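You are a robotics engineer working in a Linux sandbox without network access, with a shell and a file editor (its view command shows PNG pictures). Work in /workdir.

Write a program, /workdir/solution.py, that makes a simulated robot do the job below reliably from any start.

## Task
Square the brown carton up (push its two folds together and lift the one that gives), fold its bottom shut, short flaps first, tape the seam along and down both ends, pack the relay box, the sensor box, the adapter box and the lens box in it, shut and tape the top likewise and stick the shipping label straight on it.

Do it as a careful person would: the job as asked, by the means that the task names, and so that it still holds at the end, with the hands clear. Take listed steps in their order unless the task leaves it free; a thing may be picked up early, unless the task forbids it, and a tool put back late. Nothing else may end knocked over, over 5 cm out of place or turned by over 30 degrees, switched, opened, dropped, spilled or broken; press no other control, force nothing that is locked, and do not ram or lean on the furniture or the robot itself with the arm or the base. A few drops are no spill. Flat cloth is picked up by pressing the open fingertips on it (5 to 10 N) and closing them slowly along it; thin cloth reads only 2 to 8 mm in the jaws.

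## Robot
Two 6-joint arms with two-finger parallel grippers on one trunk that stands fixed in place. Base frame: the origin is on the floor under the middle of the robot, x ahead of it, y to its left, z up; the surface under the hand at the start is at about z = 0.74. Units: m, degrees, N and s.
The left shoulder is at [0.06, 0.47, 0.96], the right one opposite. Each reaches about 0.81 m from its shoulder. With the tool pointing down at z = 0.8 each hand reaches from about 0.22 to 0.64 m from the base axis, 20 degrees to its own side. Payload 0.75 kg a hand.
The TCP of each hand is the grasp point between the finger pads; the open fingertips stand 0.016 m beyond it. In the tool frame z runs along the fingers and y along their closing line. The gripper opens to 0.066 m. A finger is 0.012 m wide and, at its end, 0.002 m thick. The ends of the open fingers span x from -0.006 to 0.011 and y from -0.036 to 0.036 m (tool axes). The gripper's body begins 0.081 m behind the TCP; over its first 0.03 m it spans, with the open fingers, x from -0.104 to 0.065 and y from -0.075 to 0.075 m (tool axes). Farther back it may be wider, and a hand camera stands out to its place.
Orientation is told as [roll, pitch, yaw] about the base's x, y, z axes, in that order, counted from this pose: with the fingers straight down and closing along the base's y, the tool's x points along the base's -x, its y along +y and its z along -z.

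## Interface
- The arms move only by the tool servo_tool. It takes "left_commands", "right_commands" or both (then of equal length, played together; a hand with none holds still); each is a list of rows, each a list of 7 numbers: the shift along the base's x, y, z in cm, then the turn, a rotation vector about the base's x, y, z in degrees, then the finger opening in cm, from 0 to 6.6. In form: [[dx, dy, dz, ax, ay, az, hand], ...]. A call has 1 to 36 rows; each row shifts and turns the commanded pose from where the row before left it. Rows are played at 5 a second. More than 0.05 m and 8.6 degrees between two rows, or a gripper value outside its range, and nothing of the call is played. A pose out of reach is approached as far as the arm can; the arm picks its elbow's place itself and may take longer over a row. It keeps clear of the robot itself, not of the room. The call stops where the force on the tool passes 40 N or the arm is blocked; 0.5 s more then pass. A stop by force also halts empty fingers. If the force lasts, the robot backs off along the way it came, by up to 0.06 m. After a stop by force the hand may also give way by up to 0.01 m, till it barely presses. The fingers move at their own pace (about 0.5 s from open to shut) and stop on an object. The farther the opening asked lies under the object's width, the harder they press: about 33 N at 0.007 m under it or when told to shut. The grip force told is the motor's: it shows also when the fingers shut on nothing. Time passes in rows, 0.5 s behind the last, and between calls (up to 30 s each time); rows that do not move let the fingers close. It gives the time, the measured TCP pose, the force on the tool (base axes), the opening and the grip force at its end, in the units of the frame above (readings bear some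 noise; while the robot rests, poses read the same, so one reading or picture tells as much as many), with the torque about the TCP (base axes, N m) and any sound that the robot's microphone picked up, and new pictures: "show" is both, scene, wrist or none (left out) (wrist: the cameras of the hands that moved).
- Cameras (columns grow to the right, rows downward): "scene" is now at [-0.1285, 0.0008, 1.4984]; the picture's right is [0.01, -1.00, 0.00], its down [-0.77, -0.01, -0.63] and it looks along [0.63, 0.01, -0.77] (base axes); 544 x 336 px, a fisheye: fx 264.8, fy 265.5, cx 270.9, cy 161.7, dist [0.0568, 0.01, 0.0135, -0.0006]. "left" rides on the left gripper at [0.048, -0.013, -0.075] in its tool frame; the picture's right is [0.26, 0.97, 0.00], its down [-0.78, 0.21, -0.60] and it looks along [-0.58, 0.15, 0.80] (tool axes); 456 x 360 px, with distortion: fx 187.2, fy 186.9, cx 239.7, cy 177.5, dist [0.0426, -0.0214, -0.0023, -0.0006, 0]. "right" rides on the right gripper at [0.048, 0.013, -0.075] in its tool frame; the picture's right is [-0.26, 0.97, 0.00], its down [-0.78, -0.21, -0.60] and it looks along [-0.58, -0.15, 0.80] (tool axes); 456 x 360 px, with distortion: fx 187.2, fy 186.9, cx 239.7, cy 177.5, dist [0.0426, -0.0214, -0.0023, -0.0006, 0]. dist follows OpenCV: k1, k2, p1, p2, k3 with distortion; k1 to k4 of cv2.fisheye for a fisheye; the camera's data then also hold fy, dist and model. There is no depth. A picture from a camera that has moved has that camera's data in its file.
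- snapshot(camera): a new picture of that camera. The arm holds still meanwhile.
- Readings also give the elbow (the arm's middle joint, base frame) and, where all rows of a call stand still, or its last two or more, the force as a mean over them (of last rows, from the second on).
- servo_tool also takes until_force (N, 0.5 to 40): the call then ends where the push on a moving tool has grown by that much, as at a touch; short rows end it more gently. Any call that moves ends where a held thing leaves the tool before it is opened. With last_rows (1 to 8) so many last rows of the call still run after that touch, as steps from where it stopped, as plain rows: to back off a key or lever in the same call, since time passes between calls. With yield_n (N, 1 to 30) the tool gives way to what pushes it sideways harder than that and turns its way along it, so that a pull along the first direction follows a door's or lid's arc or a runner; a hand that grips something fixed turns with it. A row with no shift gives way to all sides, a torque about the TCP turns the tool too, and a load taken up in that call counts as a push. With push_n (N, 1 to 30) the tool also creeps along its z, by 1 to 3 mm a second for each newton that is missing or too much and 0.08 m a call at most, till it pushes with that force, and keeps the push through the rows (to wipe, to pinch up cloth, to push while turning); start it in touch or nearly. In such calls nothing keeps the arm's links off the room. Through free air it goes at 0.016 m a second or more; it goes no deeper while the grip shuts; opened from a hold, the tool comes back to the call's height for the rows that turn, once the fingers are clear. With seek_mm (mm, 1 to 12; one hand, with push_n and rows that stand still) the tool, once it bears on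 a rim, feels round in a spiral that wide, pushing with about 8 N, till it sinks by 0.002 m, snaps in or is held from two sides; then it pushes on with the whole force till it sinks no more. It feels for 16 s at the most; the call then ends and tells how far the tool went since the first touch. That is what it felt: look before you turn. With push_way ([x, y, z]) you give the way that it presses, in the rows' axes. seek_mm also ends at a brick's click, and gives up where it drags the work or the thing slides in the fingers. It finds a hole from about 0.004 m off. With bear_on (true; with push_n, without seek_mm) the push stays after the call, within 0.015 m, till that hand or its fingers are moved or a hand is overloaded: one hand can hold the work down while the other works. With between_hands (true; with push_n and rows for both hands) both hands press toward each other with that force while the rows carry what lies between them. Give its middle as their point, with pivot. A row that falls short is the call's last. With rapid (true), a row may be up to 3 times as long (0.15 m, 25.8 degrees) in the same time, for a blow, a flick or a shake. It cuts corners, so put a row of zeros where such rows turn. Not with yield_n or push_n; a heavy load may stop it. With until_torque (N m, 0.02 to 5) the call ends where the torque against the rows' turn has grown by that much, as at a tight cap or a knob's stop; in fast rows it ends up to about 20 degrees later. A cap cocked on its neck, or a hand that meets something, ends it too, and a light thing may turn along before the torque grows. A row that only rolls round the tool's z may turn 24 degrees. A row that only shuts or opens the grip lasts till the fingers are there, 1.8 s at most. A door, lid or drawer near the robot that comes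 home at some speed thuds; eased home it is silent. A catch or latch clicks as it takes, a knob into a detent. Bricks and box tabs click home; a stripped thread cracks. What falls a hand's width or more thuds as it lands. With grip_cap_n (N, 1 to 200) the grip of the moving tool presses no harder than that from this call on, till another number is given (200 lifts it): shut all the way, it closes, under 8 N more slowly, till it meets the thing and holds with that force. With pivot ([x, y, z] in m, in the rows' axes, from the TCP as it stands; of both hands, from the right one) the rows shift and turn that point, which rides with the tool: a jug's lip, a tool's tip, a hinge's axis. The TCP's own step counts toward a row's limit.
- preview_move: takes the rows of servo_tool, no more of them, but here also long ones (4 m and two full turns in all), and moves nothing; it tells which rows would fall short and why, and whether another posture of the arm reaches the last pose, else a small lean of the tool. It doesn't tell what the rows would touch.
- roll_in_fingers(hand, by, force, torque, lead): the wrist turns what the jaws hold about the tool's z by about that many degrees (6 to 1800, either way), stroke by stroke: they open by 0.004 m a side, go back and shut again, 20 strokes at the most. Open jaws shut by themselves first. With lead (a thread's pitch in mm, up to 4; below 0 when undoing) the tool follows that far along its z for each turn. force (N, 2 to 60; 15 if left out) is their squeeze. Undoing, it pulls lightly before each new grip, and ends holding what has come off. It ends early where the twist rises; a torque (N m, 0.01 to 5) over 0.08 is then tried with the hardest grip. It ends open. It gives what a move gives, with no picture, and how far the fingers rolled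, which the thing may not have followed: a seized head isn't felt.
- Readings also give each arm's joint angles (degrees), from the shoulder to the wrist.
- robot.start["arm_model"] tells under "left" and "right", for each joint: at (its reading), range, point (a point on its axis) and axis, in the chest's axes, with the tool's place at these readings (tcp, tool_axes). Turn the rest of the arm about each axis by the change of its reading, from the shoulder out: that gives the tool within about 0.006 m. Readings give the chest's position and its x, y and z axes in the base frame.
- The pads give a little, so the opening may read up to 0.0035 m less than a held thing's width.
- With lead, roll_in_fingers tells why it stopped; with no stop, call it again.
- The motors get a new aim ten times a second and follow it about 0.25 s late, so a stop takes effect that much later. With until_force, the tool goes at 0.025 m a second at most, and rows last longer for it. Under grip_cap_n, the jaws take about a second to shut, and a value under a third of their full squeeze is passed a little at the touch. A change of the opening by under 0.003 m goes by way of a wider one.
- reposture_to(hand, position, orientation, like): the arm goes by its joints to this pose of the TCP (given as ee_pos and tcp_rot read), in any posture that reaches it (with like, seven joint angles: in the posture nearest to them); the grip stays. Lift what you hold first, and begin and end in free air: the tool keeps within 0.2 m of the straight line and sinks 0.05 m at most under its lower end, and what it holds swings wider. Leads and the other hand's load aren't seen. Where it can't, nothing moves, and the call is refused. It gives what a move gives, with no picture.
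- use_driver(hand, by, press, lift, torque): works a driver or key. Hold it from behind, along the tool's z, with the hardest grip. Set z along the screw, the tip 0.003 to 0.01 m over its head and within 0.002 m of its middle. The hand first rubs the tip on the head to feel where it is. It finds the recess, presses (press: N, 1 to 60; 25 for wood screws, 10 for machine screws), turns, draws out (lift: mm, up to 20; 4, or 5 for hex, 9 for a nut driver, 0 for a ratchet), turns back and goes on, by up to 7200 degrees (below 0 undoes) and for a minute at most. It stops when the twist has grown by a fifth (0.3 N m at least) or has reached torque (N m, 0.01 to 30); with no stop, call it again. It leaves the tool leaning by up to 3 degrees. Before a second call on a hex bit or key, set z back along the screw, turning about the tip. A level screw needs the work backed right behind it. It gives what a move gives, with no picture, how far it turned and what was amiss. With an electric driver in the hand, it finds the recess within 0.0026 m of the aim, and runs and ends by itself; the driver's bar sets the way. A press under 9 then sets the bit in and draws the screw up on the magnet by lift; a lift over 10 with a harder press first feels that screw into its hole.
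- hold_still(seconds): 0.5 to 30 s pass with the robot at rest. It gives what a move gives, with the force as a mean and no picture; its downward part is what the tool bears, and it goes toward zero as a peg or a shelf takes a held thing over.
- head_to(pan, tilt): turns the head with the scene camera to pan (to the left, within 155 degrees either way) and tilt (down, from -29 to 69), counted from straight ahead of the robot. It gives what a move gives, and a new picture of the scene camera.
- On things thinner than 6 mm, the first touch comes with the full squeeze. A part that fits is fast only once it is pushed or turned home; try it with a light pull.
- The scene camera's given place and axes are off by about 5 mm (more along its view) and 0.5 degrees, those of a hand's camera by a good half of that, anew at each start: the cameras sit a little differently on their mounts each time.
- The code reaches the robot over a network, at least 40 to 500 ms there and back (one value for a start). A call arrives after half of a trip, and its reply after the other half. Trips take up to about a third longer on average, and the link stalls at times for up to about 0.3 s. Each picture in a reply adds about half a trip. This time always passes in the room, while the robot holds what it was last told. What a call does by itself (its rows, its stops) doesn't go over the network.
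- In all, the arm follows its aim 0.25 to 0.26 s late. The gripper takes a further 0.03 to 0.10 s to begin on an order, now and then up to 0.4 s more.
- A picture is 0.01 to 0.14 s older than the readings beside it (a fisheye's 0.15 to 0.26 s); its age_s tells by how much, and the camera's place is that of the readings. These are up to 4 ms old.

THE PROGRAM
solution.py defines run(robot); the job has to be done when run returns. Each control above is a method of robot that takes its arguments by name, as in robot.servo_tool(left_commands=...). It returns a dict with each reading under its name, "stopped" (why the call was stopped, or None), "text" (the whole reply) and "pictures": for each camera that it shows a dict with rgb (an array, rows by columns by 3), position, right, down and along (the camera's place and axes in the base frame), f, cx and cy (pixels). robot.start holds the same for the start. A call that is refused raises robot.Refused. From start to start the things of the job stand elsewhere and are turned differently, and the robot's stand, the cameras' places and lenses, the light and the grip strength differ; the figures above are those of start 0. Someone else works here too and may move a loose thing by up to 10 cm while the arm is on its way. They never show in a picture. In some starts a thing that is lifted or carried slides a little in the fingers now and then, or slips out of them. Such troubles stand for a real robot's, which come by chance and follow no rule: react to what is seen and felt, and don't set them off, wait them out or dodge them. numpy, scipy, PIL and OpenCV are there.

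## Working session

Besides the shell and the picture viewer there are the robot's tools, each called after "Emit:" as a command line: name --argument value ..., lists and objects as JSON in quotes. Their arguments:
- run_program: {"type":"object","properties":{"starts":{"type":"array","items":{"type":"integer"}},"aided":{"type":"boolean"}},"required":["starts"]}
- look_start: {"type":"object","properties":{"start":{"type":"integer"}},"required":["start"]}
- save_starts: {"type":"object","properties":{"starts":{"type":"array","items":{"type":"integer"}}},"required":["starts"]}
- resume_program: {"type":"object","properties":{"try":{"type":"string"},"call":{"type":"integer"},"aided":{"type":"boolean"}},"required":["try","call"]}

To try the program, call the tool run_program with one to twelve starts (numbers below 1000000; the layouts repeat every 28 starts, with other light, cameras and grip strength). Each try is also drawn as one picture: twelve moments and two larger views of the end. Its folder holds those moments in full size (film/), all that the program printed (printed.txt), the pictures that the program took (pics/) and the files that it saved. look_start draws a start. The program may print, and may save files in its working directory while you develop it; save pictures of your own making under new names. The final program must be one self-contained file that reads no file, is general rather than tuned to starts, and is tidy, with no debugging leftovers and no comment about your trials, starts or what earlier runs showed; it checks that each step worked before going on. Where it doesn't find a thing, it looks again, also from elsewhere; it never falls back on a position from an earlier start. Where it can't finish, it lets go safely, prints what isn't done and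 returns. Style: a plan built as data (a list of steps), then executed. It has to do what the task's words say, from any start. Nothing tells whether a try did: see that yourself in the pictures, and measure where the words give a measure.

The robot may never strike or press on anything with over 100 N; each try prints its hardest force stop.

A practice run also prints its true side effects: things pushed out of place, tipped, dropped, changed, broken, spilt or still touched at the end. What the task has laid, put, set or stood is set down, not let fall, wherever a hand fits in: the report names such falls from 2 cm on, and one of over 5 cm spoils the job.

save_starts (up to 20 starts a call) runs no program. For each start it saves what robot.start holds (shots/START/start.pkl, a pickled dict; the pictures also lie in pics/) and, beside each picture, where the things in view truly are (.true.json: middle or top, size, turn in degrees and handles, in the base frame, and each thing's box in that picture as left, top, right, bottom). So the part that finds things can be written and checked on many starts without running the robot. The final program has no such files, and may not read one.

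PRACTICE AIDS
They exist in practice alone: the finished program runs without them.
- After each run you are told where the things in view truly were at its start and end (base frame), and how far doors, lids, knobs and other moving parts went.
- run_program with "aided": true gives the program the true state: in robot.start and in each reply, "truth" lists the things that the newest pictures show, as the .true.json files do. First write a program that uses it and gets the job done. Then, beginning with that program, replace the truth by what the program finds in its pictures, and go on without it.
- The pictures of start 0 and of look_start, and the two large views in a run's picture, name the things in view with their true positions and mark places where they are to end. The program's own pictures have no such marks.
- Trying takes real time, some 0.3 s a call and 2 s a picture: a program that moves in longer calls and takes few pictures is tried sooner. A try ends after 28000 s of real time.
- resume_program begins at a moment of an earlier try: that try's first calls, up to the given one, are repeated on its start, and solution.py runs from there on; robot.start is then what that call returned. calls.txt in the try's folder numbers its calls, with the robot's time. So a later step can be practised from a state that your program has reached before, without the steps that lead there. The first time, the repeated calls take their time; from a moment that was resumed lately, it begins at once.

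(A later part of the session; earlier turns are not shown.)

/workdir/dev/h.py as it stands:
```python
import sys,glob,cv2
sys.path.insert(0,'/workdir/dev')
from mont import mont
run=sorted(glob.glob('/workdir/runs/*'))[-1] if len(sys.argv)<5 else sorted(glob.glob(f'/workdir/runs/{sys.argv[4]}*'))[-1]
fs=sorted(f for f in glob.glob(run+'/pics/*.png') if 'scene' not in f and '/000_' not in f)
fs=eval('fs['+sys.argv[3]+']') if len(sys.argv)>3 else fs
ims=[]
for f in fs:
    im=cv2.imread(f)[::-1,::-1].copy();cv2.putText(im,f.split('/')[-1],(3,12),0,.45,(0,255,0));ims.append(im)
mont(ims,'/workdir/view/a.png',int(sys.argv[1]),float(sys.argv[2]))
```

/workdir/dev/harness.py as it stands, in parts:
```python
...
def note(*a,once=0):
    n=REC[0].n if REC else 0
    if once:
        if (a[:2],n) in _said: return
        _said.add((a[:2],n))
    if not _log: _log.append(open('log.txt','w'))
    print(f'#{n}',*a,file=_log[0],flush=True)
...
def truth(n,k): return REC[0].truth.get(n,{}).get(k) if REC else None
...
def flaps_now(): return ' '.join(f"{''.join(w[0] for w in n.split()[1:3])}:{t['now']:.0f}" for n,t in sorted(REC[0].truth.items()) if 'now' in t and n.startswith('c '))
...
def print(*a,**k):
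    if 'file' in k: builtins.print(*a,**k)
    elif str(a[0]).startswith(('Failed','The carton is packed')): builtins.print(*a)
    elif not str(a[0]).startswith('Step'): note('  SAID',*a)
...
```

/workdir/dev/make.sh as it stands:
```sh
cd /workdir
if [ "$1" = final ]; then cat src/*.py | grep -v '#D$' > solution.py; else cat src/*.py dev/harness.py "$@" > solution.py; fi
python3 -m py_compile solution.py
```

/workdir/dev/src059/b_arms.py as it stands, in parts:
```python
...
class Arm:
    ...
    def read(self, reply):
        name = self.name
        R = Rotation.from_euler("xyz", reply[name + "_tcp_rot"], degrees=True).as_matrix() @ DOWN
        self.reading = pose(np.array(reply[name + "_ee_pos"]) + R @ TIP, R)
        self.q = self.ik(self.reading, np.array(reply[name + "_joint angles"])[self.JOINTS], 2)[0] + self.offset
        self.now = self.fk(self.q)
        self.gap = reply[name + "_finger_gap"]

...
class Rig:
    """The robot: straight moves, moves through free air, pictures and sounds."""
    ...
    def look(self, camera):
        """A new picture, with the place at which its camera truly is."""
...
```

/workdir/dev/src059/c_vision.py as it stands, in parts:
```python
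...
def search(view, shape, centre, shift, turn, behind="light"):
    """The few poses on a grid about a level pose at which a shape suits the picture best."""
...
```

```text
truly, at the start (base frame, m): brown carton middle [0.419, 0.025, 0.742], turned -72.0 degrees; relay box middle [0.467, 0.225, 0.755], turned -9.0 degrees; brown carton inside top [0.376, 0.011, 0.818], turned -72.0 degrees; sensor box middle [0.345, 0.191, 0.756], turned 4.0 degrees; adapter box middle [0.606, 0.07, 0.757], turned -65.0 degrees; lens box middle [0.592, 0.173, 0.762], turned 24.0 degrees; shipping label middle [0.675, -0.144, 0.815], turned -89.0 degrees; brown carton back bottom flap middle [0.379, -0.145, 0.751], turned to 0.0 degrees (shut 90.0, open 0.0); brown carton front bottom flap middle [0.334, -0.002, 0.742], turned to 0.0 degrees (shut 90.0, open 0.0); brown carton left bottom flap middle [0.329, 0.028, 0.748], turned to 0.0 degrees (shut 90.0, open 0.0); brown carton back wall middle [0.464, -0.118, 0.751], turned to 178.0 degrees (shut 90.0, open 0.0); brown carton left wall middle [0.409, 0.053, 0.748], turned to 2.0 degrees (shut 90.0, open 0.0); brown carton back top flap middle [0.548, -0.091, 0.751], turned to 0.0 degrees (shut 90.0, open 0.0); red tape gun middle [0.444, -0.292, 0.769], turned 1.0 degrees; brown carton front top flap middle [0.503, 0.051, 0.742], turned to 0.0 degrees (shut 90.0, open 0.0); brown carton left top flap middle [0.49, 0.079, 0.748], turned to 0.0 degrees (shut 90.0, open 0.0)
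truly, at the end (base frame, m): brown carton middle [0.406, 0.104, 0.792], turned -72.0 degrees; shipping label middle [0.316, 0.054, 0.845], turned 15.0 degrees; brown carton right top flap middle [0.354, 0.018, 0.839], turned to 90.0 degrees (shut 90.0, open 0.0); brown carton right wall middle [0.365, -0.019, 0.792], turned to 92.1 degrees (shut 90.0, open 0.0); brown carton back top flap middle [0.294, 0.074, 0.843], turned to 90.3 degrees (shut 90.0, open 0.0); brown carton front top flap middle [0.369, 0.092, 0.843], turned to 90.2 degrees (shut 90.0, open 0.0); brown carton back wall middle [0.258, 0.062, 0.792], turned to 87.9 degrees (shut 90.0, open 0.0); brown carton left top flap middle [0.309, 0.148, 0.839], turned to 90.0 degrees (shut 90.0, open 0.0); red tape gun middle [0.447, -0.293, 0.769], turned 1.0 degrees; brown carton left wall middle [0.299, 0.184, 0.792], turned to 92.1 degrees (shut 90.0, open 0.0); label feeder middle [0.701, -0.143, 0.777], turned -89.0 degrees
truly, parts that move: brown carton back bottom flap turns from 90 (shut) to 0 (open) degrees: 0 at the start, -0.1 to 90.3 on the way, 90 at the end; brown carton front bottom flap turns from 90 (shut) to 0 (open) degrees: 0 at the start, 0 to 90.3 on the way, 90 at the end; brown carton left bottom flap turns from 90 (shut) to 0 (open) degrees: 0 at the start, 0 to 134.6 on the way, 89.7 at the end; brown carton back wall turns from 90 (shut) to 0 (open) degrees: 178 at the start, 45 to 178 on the way, 87.9 at the end; brown carton left wall turns from 90 (shut) to 0 (open) degrees: 2 at the start, 2 to 135 on the way, 92.1 at the end; brown carton back top flap turns from 90 (shut) to 0 (open) degrees: 0 at the start, -63.2 to 90.3 on the way, 90.3 at the end; brown carton front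 top flap turns from 90 (shut) to 0 (open) degrees: 0 at the start, -64.1 to 90.3 on the way, 90.2 at the end; brown carton left top flap turns from 90 (shut) to 0 (open) degrees: 0 at the start, 0 to 122.9 on the way, 90 at the end
Step 1: calibrate the arms and cameras.
Step 2: find the things.
Step 3: square the carton up.
Step 4: stand it bottom up.
Step 5: fold the short bottom flaps.
Step 6: fold the long bottom flaps.
Step 7: tape the bottom seam from one end.
Step 8: turn the carton a quarter round.
Step 9: turn it another quarter.
Step 10: tape the bottom seam from the other end.
Step 11: turn the carton upright.
Step 12: spread the long top flaps.
Step 13: pack the relay box.
Step 14: pack the sensor box.
Step 15: draw the lens box near.
Step 16: pack the adapter box.
Step 17: pack the lens box.
Step 18: set the carton straight.
Step 19: fold the short top flaps.
Step 20: fold the long top flaps.
Step 21: tape the top seam from one end.
Step 22: turn the carton a quarter round.
Step 23: turn it another quarter.
Step 24: tape the top seam from the other end.
Step 25: make room for the label.
Step 26: take the label.
Step 27: stick the label on.
Step 28: look at the label.
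Step 29: clear the hands.
The carton is packed, taped and labelled.

start 95: the program ran to its end; ended at 1180 s after 450 calls; force stops 0; side effects: none; picture: runs/059_start95/film.png
truly, at the start (base frame, m): brown carton middle [0.404, -0.009, 0.742], turned -98.0 degrees; relay box middle [0.49, 0.22, 0.755], turned 7.0 degrees; brown carton inside top [0.36, -0.002, 0.818], turned -98.0 degrees; sensor box middle [0.326, 0.219, 0.756], turned -4.0 degrees; adapter box middle [0.642, 0.08, 0.757], turned -81.0 degrees; lens box middle [0.607, 0.162, 0.762], turned 3.0 degrees; shipping label middle [0.604, -0.097, 0.815], turned -107.0 degrees; brown carton back bottom flap middle [0.294, -0.144, 0.751], turned to 0.0 degrees (shut 90.0, open 0.0); brown carton back wall middle [0.382, -0.157, 0.751], turned to 178.0 degrees (shut 90.0, open 0.0); brown carton front bottom flap middle [0.316, 0.004, 0.742], turned to 0.0 degrees (shut 90.0, open 0.0); brown carton left bottom flap middle [0.324, 0.033, 0.748], turned to 0.0 degrees (shut 90.0, open 0.0); brown carton left wall middle [0.408, 0.021, 0.748], turned to 2.0 degrees (shut 90.0, open 0.0); brown carton back top flap middle [0.47, -0.17, 0.751], turned to 0.0 degrees (shut 90.0, open 0.0); brown carton front top flap middle [0.492, -0.022, 0.742], turned to 0.0 degrees (shut 90.0, open 0.0); brown carton left top flap middle [0.492, 0.009, 0.748], turned to 0.0 degrees (shut 90.0, open 0.0); red tape gun middle [0.525, -0.286, 0.769], turned 5.0 degrees
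truly, at the end (base frame, m): brown carton middle [0.401, 0.111, 0.792], turned -72.0 degrees; shipping label middle [0.308, 0.058, 0.845], turned 17.0 degrees; brown carton right top flap middle [0.349, 0.025, 0.839], turned to 90.0 degrees (shut 90.0, open 0.0); brown carton right wall middle [0.359, -0.011, 0.792], turned to 91.9 degrees (shut 90.0, open 0.0); brown carton back top flap middle [0.289, 0.081, 0.843], turned to 90.3 degrees (shut 90.0, open 0.0); brown carton front top flap middle [0.365, 0.1, 0.843], turned to 90.3 degrees (shut 90.0, open 0.0); brown carton back wall middle [0.253, 0.069, 0.792], turned to 88.1 degrees (shut 90.0, open 0.0); brown carton left top flap middle [0.305, 0.155, 0.839], turned to 90.0 degrees (shut 90.0, open 0.0); brown carton left wall middle [0.294, 0.192, 0.792], turned to 91.9 degrees (shut 90.0, open 0.0); label feeder middle [0.629, -0.105, 0.777], turned -107.0 degrees; red tape gun middle [0.526, -0.287, 0.769], turned 4.0 degrees
truly, parts that move: brown carton back bottom flap turns from 90 (shut) to 0 (open) degrees: 0 at the start, -0.3 to 90.3 on the way, 90 at the end; brown carton back wall turns from 90 (shut) to 0 (open) degrees: 178 at the start, 45 to 178 on the way, 88.1 at the end; brown carton front bottom flap turns from 90 (shut) to 0 (open) degrees: 0 at the start, 0 to 90.3 on the way, 90 at the end; brown carton left bottom flap turns from 90 (shut) to 0 (open) degrees: 0 at the start, 0 to 139.2 on the way, 89.7 at the end; brown carton left wall turns from 90 (shut) to 0 (open) degrees: 2 at the start, 2 to 135 on the way, 91.9 at the end; brown carton back top flap turns from 90 (shut) to 0 (open) degrees: 0 at the start, -60.2 to 90.3 on the way, 90.3 at the end; brown carton front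 top flap turns from 90 (shut) to 0 (open) degrees: 0 at the start, -64 to 90.3 on the way, 90.3 at the end; brown carton left top flap turns from 90 (shut) to 0 (open) degrees: 0 at the start, 0 to 118.4 on the way, 90 at the end
Step 1: calibrate the arms and cameras.
Step 2: find the things.
Step 3: square the carton up.
Step 4: stand it bottom up.
Step 5: fold the short bottom flaps.
Step 6: fold the long bottom flaps.
Step 7: tape the bottom seam from one end.
Step 8: turn the carton a quarter round.
Step 9: turn it another quarter.
Step 10: tape the bottom seam from the other end.
Trouble: the tape has skipped a piece.
Step 11: turn the carton upright.
Step 12: spread the long top flaps.
Step 13: pack the relay box.
Step 14: pack the sensor box.
Step 15: draw the lens box near.
Step 16: pack the adapter box.
Step 17: pack the lens box.
Step 18: set the carton straight.
Step 19: fold the short top flaps.
Step 20: fold the long top flaps.
Step 21: tape the top seam from one end.
Trouble: the tape has skipped a piece.
Step 22: turn the carton a quarter round.
Step 23: turn it another quarter.
Step 24: tape the top seam from the other end.
Step 25: make room for the label.
Step 26: take the label.
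Step 27: stick the label on.
Step 28: look at the label.
Step 29: clear the hands.
The carton is packed, taped and labelled.
```

```bash
cd /workdir; ls runs/059_start90 runs/059_start90/film; cat src/f_carton.py
```

```text
runs/059_start90:
calls.txt
film
film.png
pics
printed.txt
solution.py

runs/059_start90/film:
00_0s.png
01_23s.png
02_65s.png
03_85s.png
04_94s.png
05_115s.png
06_152s.png
07_187s.png
08_233s.png
09_252s.png
10_282s.png
11_318s.png
# ---------------------------------------------------------------- squaring and turning the carton

def fingertips(T, hand, y, z, lean):
    """The pose in which a hand, leaning outward, has the inner edge of its fingertips at a point beside T."""
    out = Y * SIDE[hand]
    return T @ pose([0, y, z], axes(-Z * cos(lean) - out * sin(lean), x=out)) @ pose([0.0085, 0, 0])


def hover_over_flat(job, T, y):
    for hand in HANDS:
        job.travel(hand, fingertips(T, hand, y * SIDE[hand], 0.08, 20), grip=0.028)


def squaring_cost(job, places):
    """How ill each place suits the flat carton: it should be near, with room for it and for the fingers."""
    points = [(x, y * HALF_FLAT, 0.005) for x in np.linspace(-0.125, 0.125, 13) for y in (-1, 1)]
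    points += [(x, y, 0.005) for y in np.linspace(-HALF_FLAT, HALF_FLAT, 13) for x in (-0.126, 0.126)]
    for hand, lean in (("left", 14), ("right", 32)):
        T = fingertips(np.eye(4), hand, SIDE[hand] * (HALF_FLAT + 0.006), 0.017 * sin(lean), lean)
        points += list(at(T, finger_corners(0.028)))
    spots = np.array([at(T, points) for T in places])
    gaps = np.min([thing.distance(spots) for thing in job.things if thing is not job.carton], 0).min(1)
    x, y, yaw = np.array([(*T[:2, 3], yaw_of(T)) for T in places]).T
    return 10 * np.maximum(0, 0.008 - gaps) + 0.7 * abs(x - 0.385) + 0.5 * abs(y + 0.05) + 0.002 * abs(yaw)


def slide_flat(job):
    """Slides the flat carton under the fingertips of both hands to where there is room at its folds."""
    def touch(T, up, force=0, **more):
        return leg(left=fingertips(T, "left", 0.1, 0.014 + up, 20), right=fingertips(T, "right", -0.1, 0.016 + up, 20),
                   left_push=-force * Z, right_push=-force * Z, **more)

    places = [level(*place) for place in itertools.product(np.arange(0.345, 0.42, 0.01), np.arange(-0.16, 0, 0.004),
                                                           range(-12, 13, 4))]
    costs = squaring_cost(job, places)
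    goal = aim = places[np.argmin(costs)]
    for _ in range(3):
        if squaring_cost(job, [job.carton.T])[0] < costs.min() + 0.025:
            return
        start = job.approach(job.carton, lambda T: hover_over_flat(job, T, 0.1))
        job.go(touch(start, 0.012), touch(start, 0, 3, rows=3),
               *[touch(between(start, aim, s), 0, 3, step=0.01) for s in (0.25, 0.5, 0.75, 1)],
               touch(aim, 0, rows=2), touch(aim, 0.06))
        short = goal[:3, 3] - job.find(job.carton)[:3, 3]
        aim = shifted(goal, np.clip(short, -0.004, 0.004))
    expect(near(job.carton.T, goal, 0.02, 8), "the flat carton does not slide")


def at_folds(T, angle, leans, force=0, gap=0.0, up=0.0, slid=0.0, radius=WIDTH, step=0.008, rows=1):
    """A leg that takes the fingertips to the two folds of the carton, opened by an angle and slid to the right.

    While the carton is flat they rest on the table, so the lean of a hand sets the height at which it meets its fold.
    As the left wall rises, the left hand climbs it, to keep its body off the wall's top.
    """
    left, right = (0.017 * sin(lean) - 0.001 + up for lean in leans)
    climb = np.interp(angle, [35, 60, 85], [0, 0.004, 0.03])
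    if angle > 2:
        right = CARD + radius * sin(angle) + up
    if leans[1] < 25:
        right = max(right, 0.0095)
    down = 2 * Z * (force > 0)
    inward = slid + climb * cos(angle) / sin(angle)
    return leg(step, rows, left=fingertips(T, "left", HALF_FLAT + gap - inward, left + climb, leans[0]),
               right=fingertips(T, "right", HALF_FLAT - LENGTH - slid - radius * cos(angle) - gap, right, leans[1]),
               left_push=-force * T[:3, 1] - down * (angle < 25),
               right_push=force * T[:3, 1] - down * (angle <= 2 and leans[1] >= 25))


def has_opened(job, T, angle, closer):
    """Whether the carton has opened, after its right fold was lifted for this angle and the hands came closer.

    It may instead have slipped down, or have tipped up as a whole; then its folds are as far apart as before.
    """
    view, counts = job.look("scene"), []
    for opening, lifted in ((2, 0), (2, 1), (angle / 2, 1), (angle, 1)):
        tilt = lifted * (angle - opening) * WIDTH / (LENGTH + WIDTH)
        frame = pose(HALF_FLAT * Y, rot(X, -tilt)) @ pose(-HALF_FLAT * Y)
        counts.append(locate(view, flat_carton(opening, frame), T, 0.012, 3).count)
    note("opening", counts, round(closer, 4), truth("c left wall", "now"))  #D
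    return max(counts[2:]) > max(counts[0], counts[1] * (closer < 0.0065))


def inner_edge(arm, T):
    """Where the inner edge of a hand's fingertips is, from T."""
    return at(inv(T) @ arm.now, [-0.0085, 0, 0])


def span(job, T):
    return inner_edge(job.left, T)[1] - inner_edge(job.right, T)[1]


def open_flat(job, lean, force):
    """Pushes the two folds together and lifts the right one. Gives the carton's pose if it gave, else lowers it."""
    slide_flat(job)
    T, leans = job.approach(job.carton, lambda T: hover_over_flat(job, T, HALF_FLAT)), (12, lean)
    try:
        job.go(at_folds(T, 2, leans, gap=0.006, up=0.03, step=0.03), at_folds(T, 2, leans, gap=0.006, step=0.01),
               at_folds(T, 2, leans, gap=0.003, rows=2), at_folds(T, 2, leans, force, rows=4))
        grips(job, T)  #D
        flat = span(job, T)
        job.go(at_folds(T, 6, leans, force, step=0.004), at_folds(T, 11, leans, force, radius=0.149, step=0.004),
               at_folds(T, 22, (12, min(lean, 24)), force - 2, radius=0.149))
        grips(job, T)  #D
        if has_opened(job, T, 22, flat - span(job, T)):
            return T
        job.go(at_folds(T, 3, leans, force / 2))
    except Trouble as trouble:
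        print(f"The folds could not be pushed together: {trouble}.")
    job.go(at_folds(T, 2, leans, gap=0.005, up=0.002, rows=2), at_folds(T, 2, leans, gap=0.005, up=0.07, step=0.03))
    job.find(job.carton)
    return None


# The swing of the walls: their angle, the hands' leans, their force, the share of the slide, the right hand's radius.
SWING = [(31, (14, 20), 8, 0, 0.148), (40, (18, 20), 6, 0.1, 0.149), (50, (24, 18), 4, 0.4, 0.15),
         (60, (30, 15), 3, 0.7, 0.151), (70, (37, 12), 3, 1, 0.151), (80, (44, 10), 2, 1, 0.149),
         (86, (46, 10), 2, 1, 0.144), (93, (48, 10), 1, 1, 0.141)]


def take_up_again(job):
    """Puts the fingertips back to the folds of a carton that has fallen back half open. Gives its pose."""
    carton, opening = job.carton, job.carton.opening

    def hover(T):
        for hand in HANDS:
            job.travel(hand, at_folds(T, opening, (14, 20), gap=0.012, up=0.06)[hand], grip=0.028)

    T = job.approach(carton, hover)
    job.insist(at_folds(T, opening, (14, 20), gap=0.008, step=0.015), at_folds(T, opening, (14, 20), 7, rows=4))
    return T


def find_opening(job):
    """Looks how far the walls have stayed up."""
    job.park(*HANDS)
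    carton, view = job.carton, job.look("scene")
    fits = {opening: locate(view, flat_carton(opening), carton.T, 0.1, 15) for opening in (2, 12, 20, 28, 36, 46, 58)}
    carton.opening = max(fits, key=lambda opening: fits[opening].count * fits[opening].quality)
    carton.T, carton.shape = fits[carton.opening].T, flat_carton(carton.opening)
    note("opening found", carton.opening, show(carton.T), flaps_now())  #D


def swing_upright(job, T, slide):
    """Raises the walls between both hands, till the right fingertips bear down in the notch of the upper fold."""
    def swing(entries, higher=0.0):
        for angle, leans, force, share, radius in entries:
            job.insist(at_folds(T, angle, leans, force, slid=share * slide, radius=radius + higher * (angle < 83)))
            grips(job, T)  #D

    low = [entry for entry in SWING[:3] if entry[0] > job.carton.opening]
    job.carton.opening = 90
    swing(low)
    for higher in (0, 0.0015, 0.003):
        swing(SWING[3:], higher)
        if inner_edge(job.right, T)[2] > WIDTH:
            return
        note("NOT SEATED")  #D
        swing(SWING[-2:2:-1])
    swing(SWING[2::-1])
    raise Trouble("the fingers slip off the upper fold")


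def square_up(job):
    """Opens the flat carton and swings its walls past upright, so that they stay square."""
    carton = job.carton
    if carton.opening > 2:
        find_opening(job)
    if carton.opening > 2:
        T = take_up_again(job)
    else:
        ways = ((31, 13.5), (30, 12.5), (33, 13), (28, 14), (15, 14), (34, 12), (18, 12), (31, 15))
        T = next((T for T in (open_flat(job, *way) for way in ways) if T is not None), None)
        expect(T is not None, "the fold does not give")
        job.middle = T[1, 3]
    slide = np.clip(0.08 + T[1, 3] - job.middle, 0, 0.11)

    def fold(angle, radius):
        return fingertips(T, "right", HALF_FLAT - LENGTH - slide - radius * cos(angle), CARD + radius * sin(angle), 10)

    swing_upright(job, T, slide)
    left = job.left.goal
    job.go(leg(left=shifted(left, T[:3, :3] @ [0, 0.06, 0.05])), leg(left=shifted(left, T[:3, :3] @ [0, 0.13, 0.17])))
    job.look("scene"); note("  93:", flaps_now())  #D
    for angles in ((100, 110), (120, 130, 134)):
        job.insist(*[leg(0.008, right=fold(angle, 0.142)) for angle in angles])
    job.wait(10)
    job.go(*[leg(0.015, right=fold(angle, 0.146)) for angle in (130, 120, 110, 100, 90)], leg(right=fold(90, 0.2)))
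    shape = carton_shape(ON_SIDE, STRAIGHT, STRAIGHT)
    fit = locate(job.look("scene"), shape, T @ pose([0, HALF_FLAT - LENGTH / 2 - slide, 0]), 0.03, 8, on_table(lean=5))
    seen(carton, fit); note("  lean", round(fit.lean, 1))  #D
    expect(fit.quality > 0.6 and abs(fit.lean) < 14, "the carton does not stay square")
    carton.T = fit.T
    carton.become(ON_SIDE, STRAIGHT, STRAIGHT)


def carry(job, goal, angle, hold, closing, tilts, lifts, stage):
    """Squeezes the carton between both hands at its short walls, turns it away from the robot and sets it down.

    The hands hold at a point of its tube's axis, their fingers closing along the given line.
    They tilt against the turn, so that the wrists can follow. The carton ends in the given stage.
    """
    carton, stance = job.carton, job.carton.stance[:3, :3]
    corners = np.vstack([body.corners for body in carton_shape(np.eye(4), carton.lower, carton.upper)])

    def hands(start, s, lift, gap):
        T = between(start, goal, s) @ pose(R=rot(Y, angle * s) @ stance)
        T[2, 3] += TABLE + lift - at(T, corners)[:, 2].min()
        tilt, aims = np.interp(s, [0, 1], tilts), {}
        for hand, side in SIDE.items():
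            R = axes(rot(closing, tilt * side) @ (-side * Y), y=closing * side)
            edge = 0.006 * R[:, 0] * np.sign(R[1, 0] * side) * min(1, abs(tilt) / 5)
            aims[hand] = T @ pose(hold + side * (HALF_LENGTH + max(gap, -0.001)) * Y + edge, R)
            aims[hand + "_push"] = -side * T[:3, 1] * (9.5 if gap < 0 else 0)
        return aims

    def hover(T):
        for hand, grip in (("left", 0.045), ("right", 0)):
            job.travel(hand, shifted(hands(T, 0, 0, 0.03)[hand], 0.08 * Z), grip=grip)

    T = job.approach(carton, hover)
    job.go(leg(**hands(T, 0, 0, 0.025)), leg(0.01, **hands(T, 0, 0, 0.003)), leg(rows=4, **hands(T, 0, 0, -1)))
    shares = np.linspace(0, 1, max(angle // 10, 8) + 1)
    job.go(*[leg(0.015 if s == 0 else 0.03, **hands(T, s, np.interp(s, [0, 0.5, 1], lifts), -1)) for s in shares])
    carton.T = goal
    carton.become(*stage)
    with contextlib.suppress(Stopped):
        job.go(leg(0.015, **hands(T, 1, min(0.008, lifts[2]), -1)), leg(0.005, **hands(T, 1, -0.001, -1)))
    job.insist(leg(rows=3, **hands(T, 1, 0, 0.004)), leg(**hands(T, 1, 0.01, 0.035)), leg(**hands(T, 1, 0.12, 0.05)))


def set_straight(job, goal):
    """Shifts the standing carton to its place, if it is well off it."""
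    carton = job.carton
    for _ in range(2):
        if near(job.find(carton), goal, 0.02, 8):
            return
        note("SET STRAIGHT")  #D
        carry(job, goal, 0, 0.033 * Z, X, (68, 68), (0.002,) * 3, (carton.stance, carton.lower, carton.upper))
    expect(near(job.find(carton), goal, 0.03, 12), "the carton does not come to its place")


def stand_bottom_up(job, place):
    if job.carton.stance is ON_SIDE:
        carry(job, place, 90, -0.015 * Z, Z, (30, 0), (0.015, 0.015, 0.015), (ON_FLAPS, STRAIGHT, STRAIGHT))
    job.find(job.carton)


def turn_upright(job, place):
    if job.carton.stance is ON_FLAPS:
        carry(job, place, 180, -0.028 * Z, X, (42, -42), (0.03, 0.08, 0.03), (UPRIGHT, SHUT, STRAIGHT))
    set_straight(job, place)


# ---------------------------------------------------------------- the flaps

def on_flap(hinge, angle, radius, off):
    """A point off the outside of a flap that has turned inward by an angle about a hinge, given from the middle."""
    out = unit(hinge * np.array([1, 1, 0]))
    return hinge + radius * (Z * cos(angle) - out * sin(angle)) + off * (out * cos(angle) + Z * sin(angle))


def reached(job, within, *hands):
    return all(near(job.arms[hand].now, job.arms[hand].goal, within, 8) for hand in hands)


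def spread_long_flaps(job, start=0):
    """Bends both long flaps outward, from this angle at the most, so that they leave room for a hand."""
    def hands(angle, off, up=0.0):
        return {hand: job.carton.hinges @ pose([0, side * start / 1500, up])
                @ pose(on_flap(-side * WIDTH / 2 * X, angle, 0.052, off), axes([0, -0.55 * side, -0.83], x=-side * Y))
                for hand, side in SIDE.items()}

    def hover(_):
        for hand in HANDS:
            job.travel(hand, hands(start, -0.022, 0.09)[hand], grip=0)

    job.approach(job.carton, hover)
    job.go(leg(**hands(start, -0.022)), leg(0.008, **hands(start, -0.0055)),
           *[leg(**hands(angle, -0.0055)) for angle in np.arange(start - 9.4, -76, -9.4)])
    expect(reached(job, 0.025, *HANDS), "the long flaps do not bend outward")
    job.go(leg(**hands(-50, -0.0055)), leg(**hands(-25, -0.015)), leg(**hands(-20, -0.03)),
           leg(**hands(-20, -0.03, 0.08)))
    job.carton.flaps(-30, job.carton.upper[1])
    job.park(*HANDS)
    job.find(job.carton)


def fold_short_flaps(job, beyond):
    """Bends both short flaps in, well past level, and holds them so that they stay nearly shut."""
    def hands(angle, off=0.0055, up=0.0):
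        lean = np.interp(angle, [0, 90, beyond], [25, 15, 3])
        return {hand: job.carton.hinges @ pose(on_flap(side * LENGTH / 2 * Y - CARD * Z, angle, 0.036, off) + up * Z,
                                               rot(X, -side * lean) @ DOWN) for hand, side in SIDE.items()}

    def hover(_):
        for hand in HANDS:
            job.travel(hand, hands(0, 0.035, 0.06)[hand], grip=0)

    job.approach(job.carton, hover)
    job.go(leg(**hands(0, 0.03)), leg(0.01, **hands(0, 0.008)), *[leg(**hands(a)) for a in range(10, 91, 10)],
           *[leg(**hands(angle, 0.004)) for angle in np.linspace(90, beyond, 7)[1:]])
    expect(reached(job, 0.02, *HANDS), "the short flaps do not bend in")
    job.wait(6)
    job.go(*[leg(**hands(angle)) for angle in (beyond - 20, 105, 90)], leg(**hands(90, 0.11)))
    job.carton.flaps(job.carton.upper[0], 76)


def over_seam(carton, y, up):
    """The pose in which the left hand has one finger over each long flap."""
    turn = min(0, 8 - wrap(yaw_of(carton.T), 180))
    return carton.top @ pose([0, y, up], rot(Z, turn) @ rot(X, -42) @ rot(Z, -90) @ DOWN)


def steady(job, y):
    """The left hand holds the long flaps, and the carton, down."""
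    carton = job.carton
    job.go(leg(left=over_seam(carton, y, 0.05), left_grip=OPEN), leg(left=over_seam(carton, y, 0.01)),
           leg(rows=3, left=over_seam(carton, y, 0.004), left_push=-8 * Z))
    job.left.carry(carton)


def fold_long_flaps(job):
    """Shuts the long flaps over the short ones; the left hand ends holding them down.

    The right hand keeps the short flaps down while the left pinches the far flap and rolls it in.
    Then the right pushes the near flap shut, which takes the far one along.
    """
    carton = job.carton
    if job.left.holds is carton:
        job.find(carton)
        return
    if carton.upper[0] > 0:
        spread_long_flaps(job, 47)
    rest = carton.upper[0]

    def pinch(angle, y=0.087):
        return carton.hinges @ pose([WIDTH / 2, y, 0], rot(Y, -angle)) @ pose([CARD / 2, 0, 0.052], axes(-Y, x=Z))

    def holder(z, x=-0.008):
        return carton.hinges @ pose([x, 0, z], DOWN)

    def pusher(angle, off=None, up=0.0, tilt=None):
        tilt = np.interp(angle, [-30, 0, 50, 90], [6, 27, 35, 28]) if tilt is None else tilt
        point = on_flap(-WIDTH / 2 * X, angle, 0.06 - 0.013 * angle / 90, off or 0.008 - 0.003 * angle / 90)
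        hand = pose(0.031 * X, rot(X, 35) @ rot(Z, 90) @ DOWN)
        return carton.hinges @ pose(point + [0, 0.035, up], rot(Y, -tilt)) @ hand

    def hover(_):
        job.travel("left", shifted(pinch(rest, 0.17), 0.01 * Z), grip=0.05)
        job.travel("right", within_reach(job.right, holder(0.11)), grip=OPEN)

    job.approach(carton, hover)
    job.go(leg(left=pinch(rest, 0.15), right=holder(0.085)), leg(left=pinch(rest), right=holder(0.03)),
           leg(0.01, right=holder(-0.018)), leg(rows=4, left_grip=0))
    expect(0.001 < job.left.gap < 0.008, "the far flap is not between the fingers")
    carton.flaps(25, carton.upper[1])
    job.insist(*[leg(rows=2 if a == rest else 1, left=pinch(a), left_push=-4 * Z) for a in np.linspace(rest, 54, 11)])
    job.insist(leg(rows=3, right=holder(-0.012, -0.01), right_grip=0.035), leg(0.02, right=holder(0.05, -0.018)),
               leg(right=within_reach(job.right, holder(0.095, -0.022))))
    job.go(leg(right=pusher(rest, 0.025, 0.05), right_grip=0.06, left=pinch(66), left_push=-4 * Z),
           leg(right=pusher(rest, 0.025)))
    job.insist(leg(0.01, right=pusher(rest)), *[leg(right=pusher(angle)) for angle in np.linspace(rest, 90, 12)[1:]])
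    job.go(leg(rows=2, left_grip=0.012, left_push=0 * Z), leg(0.015, left=pinch(66, 0.14)),
           leg(right=pusher(90, tilt=0), right_push=-6 * Z))
    expect(reached(job, 0.018, "right"), "the long flaps do not shut")
    job.go(leg(left=shifted(job.left.goal, 0.04 * Z), left_grip=OPEN))
    steady(job, 0.085)
    carton.flaps(*SHUT)
    note("  steady", np.round(apart(job.left.now, job.left.goal), 4))  #D
    job.go(leg(right=shifted(job.right.goal, 0.08 * Z - 0.06 * Y)))
    job.park("right")
    job.find(carton)
```

View /workdir/runs/059_start90/film.png

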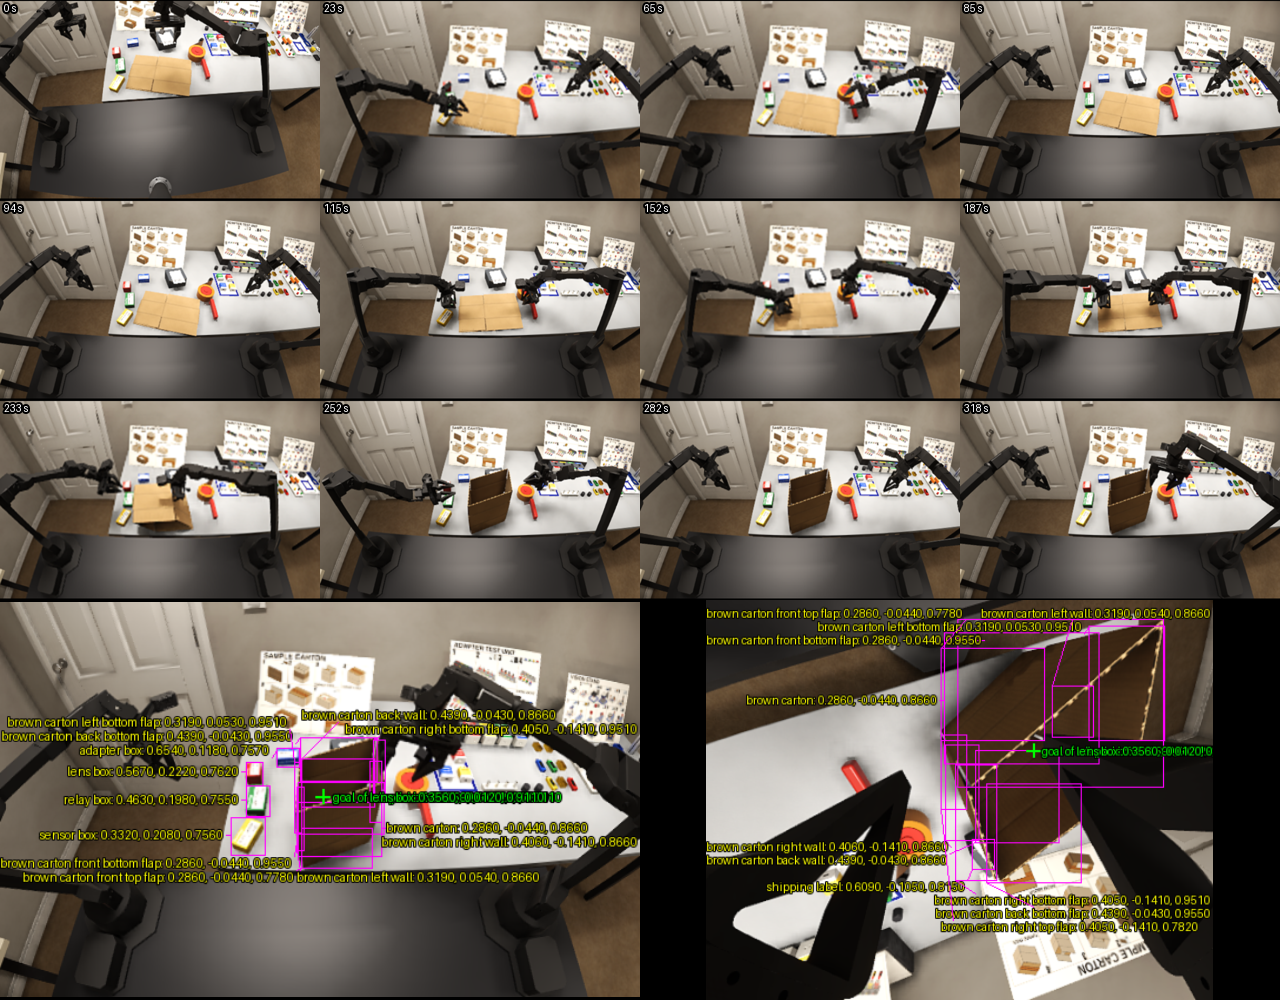

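```bash
cd /workdir; ls runs/059_start90/pics/*.png | xargs -n1 basename | tr '\n' ' '; echo; awk '{printf "%s:%s:%s ", $1,$2,substr($4,1,4)}' runs/059_start90/calls.txt | cut -c700-3000; cat dev/mont.py
```

```text
000_left.png 000_right.png 000_scene.png 001_scene.png 005_scene.png 006_scene.png 009_left.png 013_left.png 015_left.png 018_left.png 020_left.png 023_left.png 025_left.png 029_right.png 032_right.png 034_right.png 037_right.png 040_right.png 043_right.png 046_right.png 048_scene.png 049_scene.png 050_scene.png 051_scene.png 052_scene.png 053_scene.png 054_scene.png 055_scene.png 059_scene.png 061_scene.png 064_scene.png 066_scene.png 069_scene.png 073_scene.png 117_scene.png 121_scene.png 123_scene.png 126_scene.png 128_scene.png 131_scene.png 134_scene.png 150_scene.png 153_scene.png 158_scene.png 161_scene.png 163_right.png 165_scene.png 168_scene.png 170_right.png 172_scene.png 175_scene.png 177_right.png 
:113.6:serv 56:114.8:serv 57:114.9:snap 58:118.2:serv 59:121.0:serv 60:121.0:snap 61:124.1:serv 62:125.2:serv 63:126.6:serv 64:128.0:serv 65:129.5:serv 66:131.1:serv 67:132.2:serv 68:133.6:serv 69:134.7:serv 70:135.9:serv 71:137.3:serv 72:138.7:serv 73:139.5:serv 74:141.1:serv 75:142.6:serv 76:143.9:serv 77:145.1:serv 78:146.3:serv 79:147.5:serv 80:148.9:serv 81:150.3:serv 82:151.1:serv 83:152.5:serv 84:153.9:serv 85:155.1:serv 86:156.3:serv 87:157.5:serv 88:158.7:serv 89:160.1:serv 90:161.5:serv 91:162.8:serv 92:164.2:serv 93:165.4:serv 94:167.0:serv 95:168.6:serv 96:170.9:serv 97:173.0:serv 98:173.1:snap 99:179.9:serv 100:182.5:serv 101:182.6:snap 102:187.1:serv 103:187.2:snap 104:188.5:serv 105:189.3:serv 106:189.4:snap 107:193.1:serv 108:193.2:snap 109:194.8:serv 110:196.1:serv 111:196.1:snap 112:199.6:serv 113:202.5:serv 114:202.6:snap 115:205.3:serv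 116:206.8:serv 117:208.3:serv 118:209.7:serv 119:211.1:serv 120:212.5:serv 121:213.7:serv 122:215.1:serv 123:217.5:serv 124:219.5:serv 125:222.1:serv 126:232.7:hold 127:235.5:serv 128:235.7:snap 129:237.8:serv 130:240.2:serv 131:240.2:snap 132:243.6:serv 133:248.1:serv 134:249.6:serv 135:252.0:serv 136:252.0:snap 137:258.6:serv 138:261.4:serv 139:261.5:snap 140:267.7:serv 141:267.7:snap 142:275.1:serv 143:275.1:snap 144:278.8:serv 145:281.4:serv 146:281.5:snap 147:287.9:serv 148:287.9:snap 149:295.8:serv 150:295.9:snap 151:300.0:serv 152:302.6:serv 153:302.7:snap 154:309.5:serv 155:309.7:snap 156:317.5:serv 
import sys,cv2,numpy as np
def mont(files,out,cols=2,scale=1.0,crop=None,label=True):
    ims=[]
    for f in files:
        im=cv2.imread(f) if isinstance(f,str) else f
        if crop: im=im[crop[1]:crop[3],crop[0]:crop[2]]
        im=cv2.resize(im,None,fx=scale,fy=scale,interpolation=cv2.INTER_CUBIC if scale>1 else cv2.INTER_AREA)
        if label and isinstance(f,str): cv2.putText(im,'/'.join(f.split('/')[-3:])[-34:],(3,12),0,0.4,(0,255,255),1)
        ims.append(im)
    h=max(i.shape[0] for i in ims);w=max(i.shape[1] for i in ims)
    rows=(len(ims)+cols-1)//cols
    M=np.zeros((rows*h,cols*w,3),np.uint8)
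    for k,i in enumerate(ims): M[k//cols*h:k//cols*h+i.shape[0],k%cols*w:k%cols*w+i.shape[1]]=i
    cv2.imwrite(out,M)
if __name__=='__main__':
    out=sys.argv[1];cols=int(sys.argv[2]);scale=float(sys.argv[3]);crop=None;a=sys.argv[4:]
    if ',' in a[0]: crop=list(map(int,a[0].split(',')));a=a[1:]
    mont(a,out,cols,scale,crop)
```

```bash
cd /workdir; P=runs/059_start90; python3 dev/mont.py /tmp/a.png 4 1.5 130,80,400,280 $P/pics/073_scene.png $P/pics/117_scene.png $P/pics/121_scene.png $P/pics/131_scene.png $P/pics/134_scene.png $P/pics/150_scene.png $P/pics/153_scene.png $P/pics/158_scene.png; cat dev/calls.py dev/replay.py | head -60
```

```text
"""calls.py RUN_START FROM TO: what the calls did"""
exec(open('/workdir/dev/lib.py').read())
R=recs(sys.argv[1])
for k in range(int(sys.argv[2]),int(sys.argv[3])+1):
    n,kw,r=R[k];s=f'{k} {n[:5]} '
    if n=='snapshot': print(s,kw['camera']);continue
    for h in HANDS:
        c=kw.get(h+'_commands')
        if c: s+=f"{h[0]}{len(c)} {(np.array(r[h+'_ee_pos'])*1000).round().astype(int).tolist()} r{np.round(r[h+'_tcp_rot']).astype(int).tolist()} F{np.round(r[h+'_wrist_force']).astype(int).tolist()} g{r[h+'_finger_gap']*1000:.0f} "
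    print(s,(r['stopped'] or '')[:28],*[l for l in r['text'].split('\n') if l.startswith('heard')])
"""replay.py SOLUTION RUN FROM TO [hook.py]: runs a program on recorded replies; prints now-goal after each move"""
import os,sys,pickle,numpy as np
sol,run,A,B=sys.argv[1],sys.argv[2],int(sys.argv[3]),int(sys.argv[4])
f=open(f'/workdir/runs/{run}/rec.pkl','rb');src=open('/workdir/'+sol).read();hook=open(sys.argv[5]).read() if sys.argv[5:] else ''
os.makedirs('/tmp/rp'+run,exist_ok=True);os.chdir('/tmp/rp'+run)
G={};exec(compile(src,sol,'exec'),G);P=print;globals().update(G);print=P
class Done(BaseException): pass
class Fake:
    Refused=KeyError;n=0
    def __init__(s): s.start=pickle.load(f)
    def __getattr__(s,name):
        def call(**kw):
            Fake.n+=1
            if Fake.n>B: raise Done
            n,k,r=pickle.load(f);assert n==name,(Fake.n,n,name);Fake.kw=kw;return r
        return call
_t=Rig.take
def report(s,r):
    if 'pictures' in r and 'camera' in Fake.kw: return
    print(Fake.n,*[f"{h[0]} {(a.now[:3,3]*1e3).round().astype(int).tolist()} err{((a.now-a.goal)[:3,3]*1e3).round().astype(int).tolist()} {apart(a.now,a.goal)[1]:.0f}d q5={a.q[4]:.0f}" for h,a in s.arms.items() if h+'_commands' in Fake.kw or Fake.kw.get('hand')==h],'STOP'*bool(r['stopped']))
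def take(s,r):
    _t(s,r)
    if Fake.n>=A: report(s,r)
    return r
Rig.take=take
exec(hook)
try: G['run'](Fake())
except Done: pass
```

View /tmp/a.png

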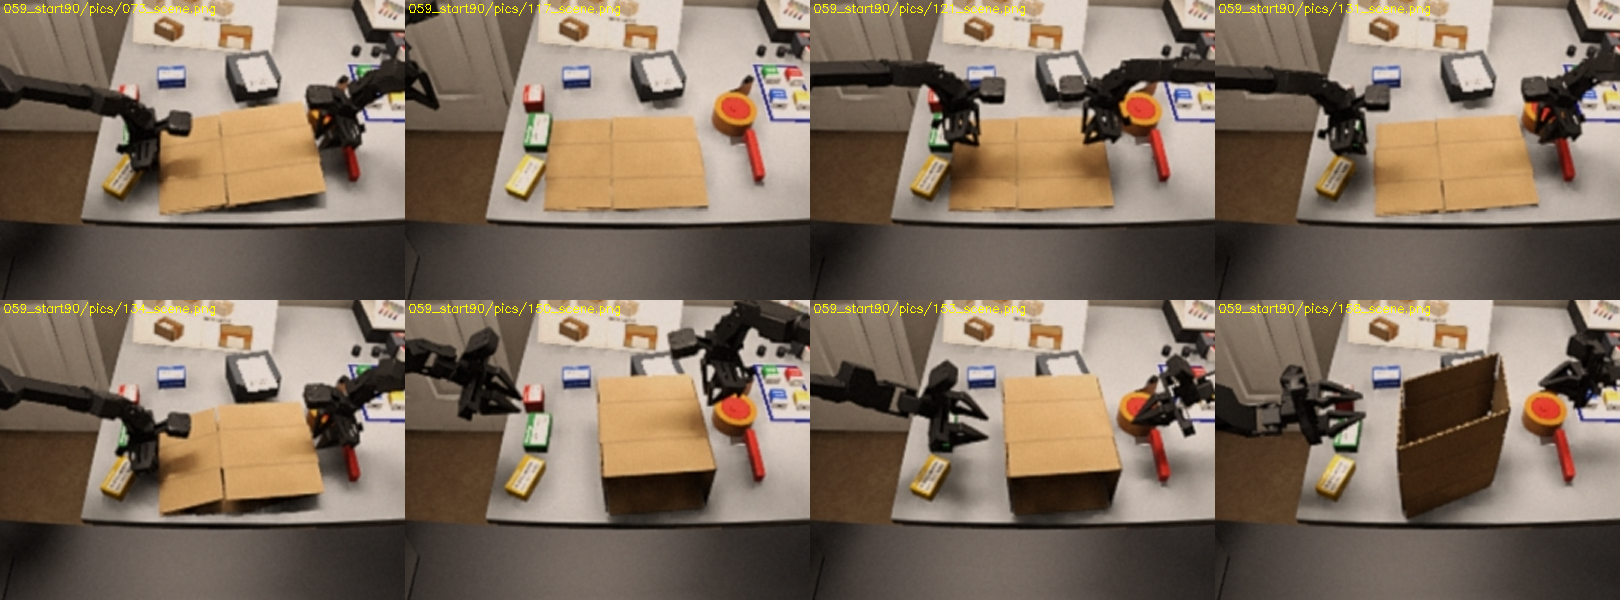

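```bash
cd /workdir; for d in runs/05[014]_start*; do python3 - $d <<'E'
import sys,re
L=open(sys.argv[1]+'/log.txt').read().split('\n')
op=[l.split('opening ')[1] for l in L if ' opening [' in l]
i=[k for k,l in enumerate(L) if '== stand it' in l]
if i:
    lean=[l.split('lean ')[1] for l in L if '  lean ' in l]
    lw=[re.search(r'lw:(-?\d+)',l) for l in L[i[0]-3:i[0]+12] if 'see carton' in l]
    print(sys.argv[1][5:],'lean',lean,'lw',[m[1] for m in lw if m][:4],op)
E
done
```

```text
050_start10 lean ['2.4'] lw ['92', '92', '89', '89'] ['[62, 47, 55, 98] 0.0119 23.4']
050_start11 lean ['1.9'] lw ['92', '92', '89', '89'] ['[74, 64, 73, 121] 0.0094 21.4']
050_start13 lean ['2.5'] lw ['92', '92', '90', '90'] ['[77, 55, 61, 122] 0.0107 22.3']
050_start14 lean ['2.1'] lw ['92', '92', '88', '88'] ['[65, 60, 66, 113] 0.0105 22.1']
050_start15 lean ['2.9'] lw ['92', '92', '90', '90'] ['[60, 143, 106, 108] 0.0101 21.9']
050_start17 lean ['2.5'] lw ['92', '92', '91', '91'] ['[74, 58, 68, 118] 0.0113 23.1']
050_start18 lean ['1.9'] lw ['92', '92', '91', '91'] ['[78, 62, 80, 138] 0.0108 22.2']
050_start19 lean ['1.8'] lw ['92', '92', '89', '89'] ['[68, 69, 77, 123] 0.0115 22.9']
050_start4 lean ['2.4'] lw ['92', '92', '90', '90'] ['[60, 52, 59, 103] 0.0115 22.8']
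050_start5 lean ['2.1'] lw ['92', '92', '89', '89'] ['[61, 71, 75, 110] 0.0112 22.6']
050_start6 lean ['2.3'] lw ['92', '92', '89', '89'] ['[46, 46, 62, 89] 0.0099 21.4']
050_start8 lean ['2.2'] lw ['92', '92', '90', '90'] ['[71, 59, 66, 108] 0.0109 22.6']
051_start11 lean ['1.5'] lw ['92', '92', '90', '90'] ['[74, 55, 68, 109] 0.0104 22.6']
051_start17 lean ['2.0'] lw ['92', '92', '92', '92'] ['[73, 63, 72, 113] 0.0117 23.1']
051_start20 lean ['1.7'] lw ['92', '92', '92', '92'] ['[71, 66, 78, 124] 0.0117 22.9']
051_start28 lean ['2.2'] lw ['92', '92', '90', '90'] ['[34, 50, 69, 87] 0.0108 22.7']
051_start30 lean ['2.1'] lw ['92', '92', '91', '91'] ['[62, 82, 93, 131] 0.0103 21.8']
051_start31 lean ['2.7'] lw ['92', '92', '88', '88'] ['[67, 59, 57, 115] 0.0102 22.2']
051_start35 lean ['2.4'] lw ['92', '92', '88', '88'] ['[75, 60, 66, 125] 0.0112 22.1']
051_start36 lean ['2.3'] lw ['92', '92', '90', '90'] ['[63, 51, 66, 97] 0.0112 22.7']
051_start42 lean ['2.6'] lw ['92', '92', '90', '90'] ['[58, 56, 61, 104] 0.0109 23.1']
051_start44 lean ['2.2'] lw ['92', '92', '90', '90'] ['[70, 63, 69, 114] 0.0114 24.5']
054_start56 lean ['2.1'] lw ['92', '92', '92', '92'] ['[64, 51, 59, 110] 0.0113 22.8']
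054_start57 lean ['2.1'] lw ['92', '92', '90', '90'] ['[64, 126, 86, 115] 0.011 23.9']
054_start58 lean ['2.7'] lw ['92', '92', '92', '92'] ['[74, 65, 77, 154] 0.0103 21.7']
054_start59 lean ['2.4'] lw ['92', '92', '88', '88'] ['[68, 56, 64, 115] 0.0105 22.5']
054_start60 lean ['2.5'] lw ['92', '92', '89', '89'] ['[70, 58, 66, 128] 0.0107 22.3']
054_start63 lean ['1.6'] lw ['92', '92', '90', '90'] ['[75, 66, 67, 127] 0.0117 23.1']
054_start64 lean ['2.7'] lw ['92', '92', '89', '89'] ['[64, 68, 78, 107] 0.0109 22.2']
054_start65 lean ['2.4'] lw ['92', '92', '89', '89'] ['[56, 47, 65, 99] 0.0102 21.7']
054_start67 lean ['3.2'] lw ['92', '92', '89', '89'] ['[73, 120, 75, 112] 0.0105 23.0']
054_start69 lean ['2.6'] lw ['92', '92', '89', '89'] ['[79, 68, 81, 122] 0.0104 21.9']
054_start72 lean ['2.0'] lw ['92', '92', '99', '99'] ['[74, 53, 59, 124] 0.0124 24.5']
054_start73 lean ['2.4'] lw ['92', '92', '91', '91'] ['[72, 55, 62, 113] 0.0108 22.6']
```

```bash
cd /workdir; cp /tmp/h.py dev/gun_exp.py; cat > /tmp/h2.py <<'E'
PLAN=PLAN[:4]
_go=Rig.go
def go(s,*legs):
    _go(s,*legs)
    if getattr(s.carton,'stance',None) is not None:
        s.look('scene');note('   now',flaps_now(),truth('c inside','yaw'),[(h,(a.now[:3,3]*1000).round().tolist(),((a.now-a.goal)[:3,3]*1000).round().tolist()) for h,a in s.arms.items()])
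Rig.go=go
E
sh dev/make.sh /tmp/h2.py
```

```text
(no output)
```

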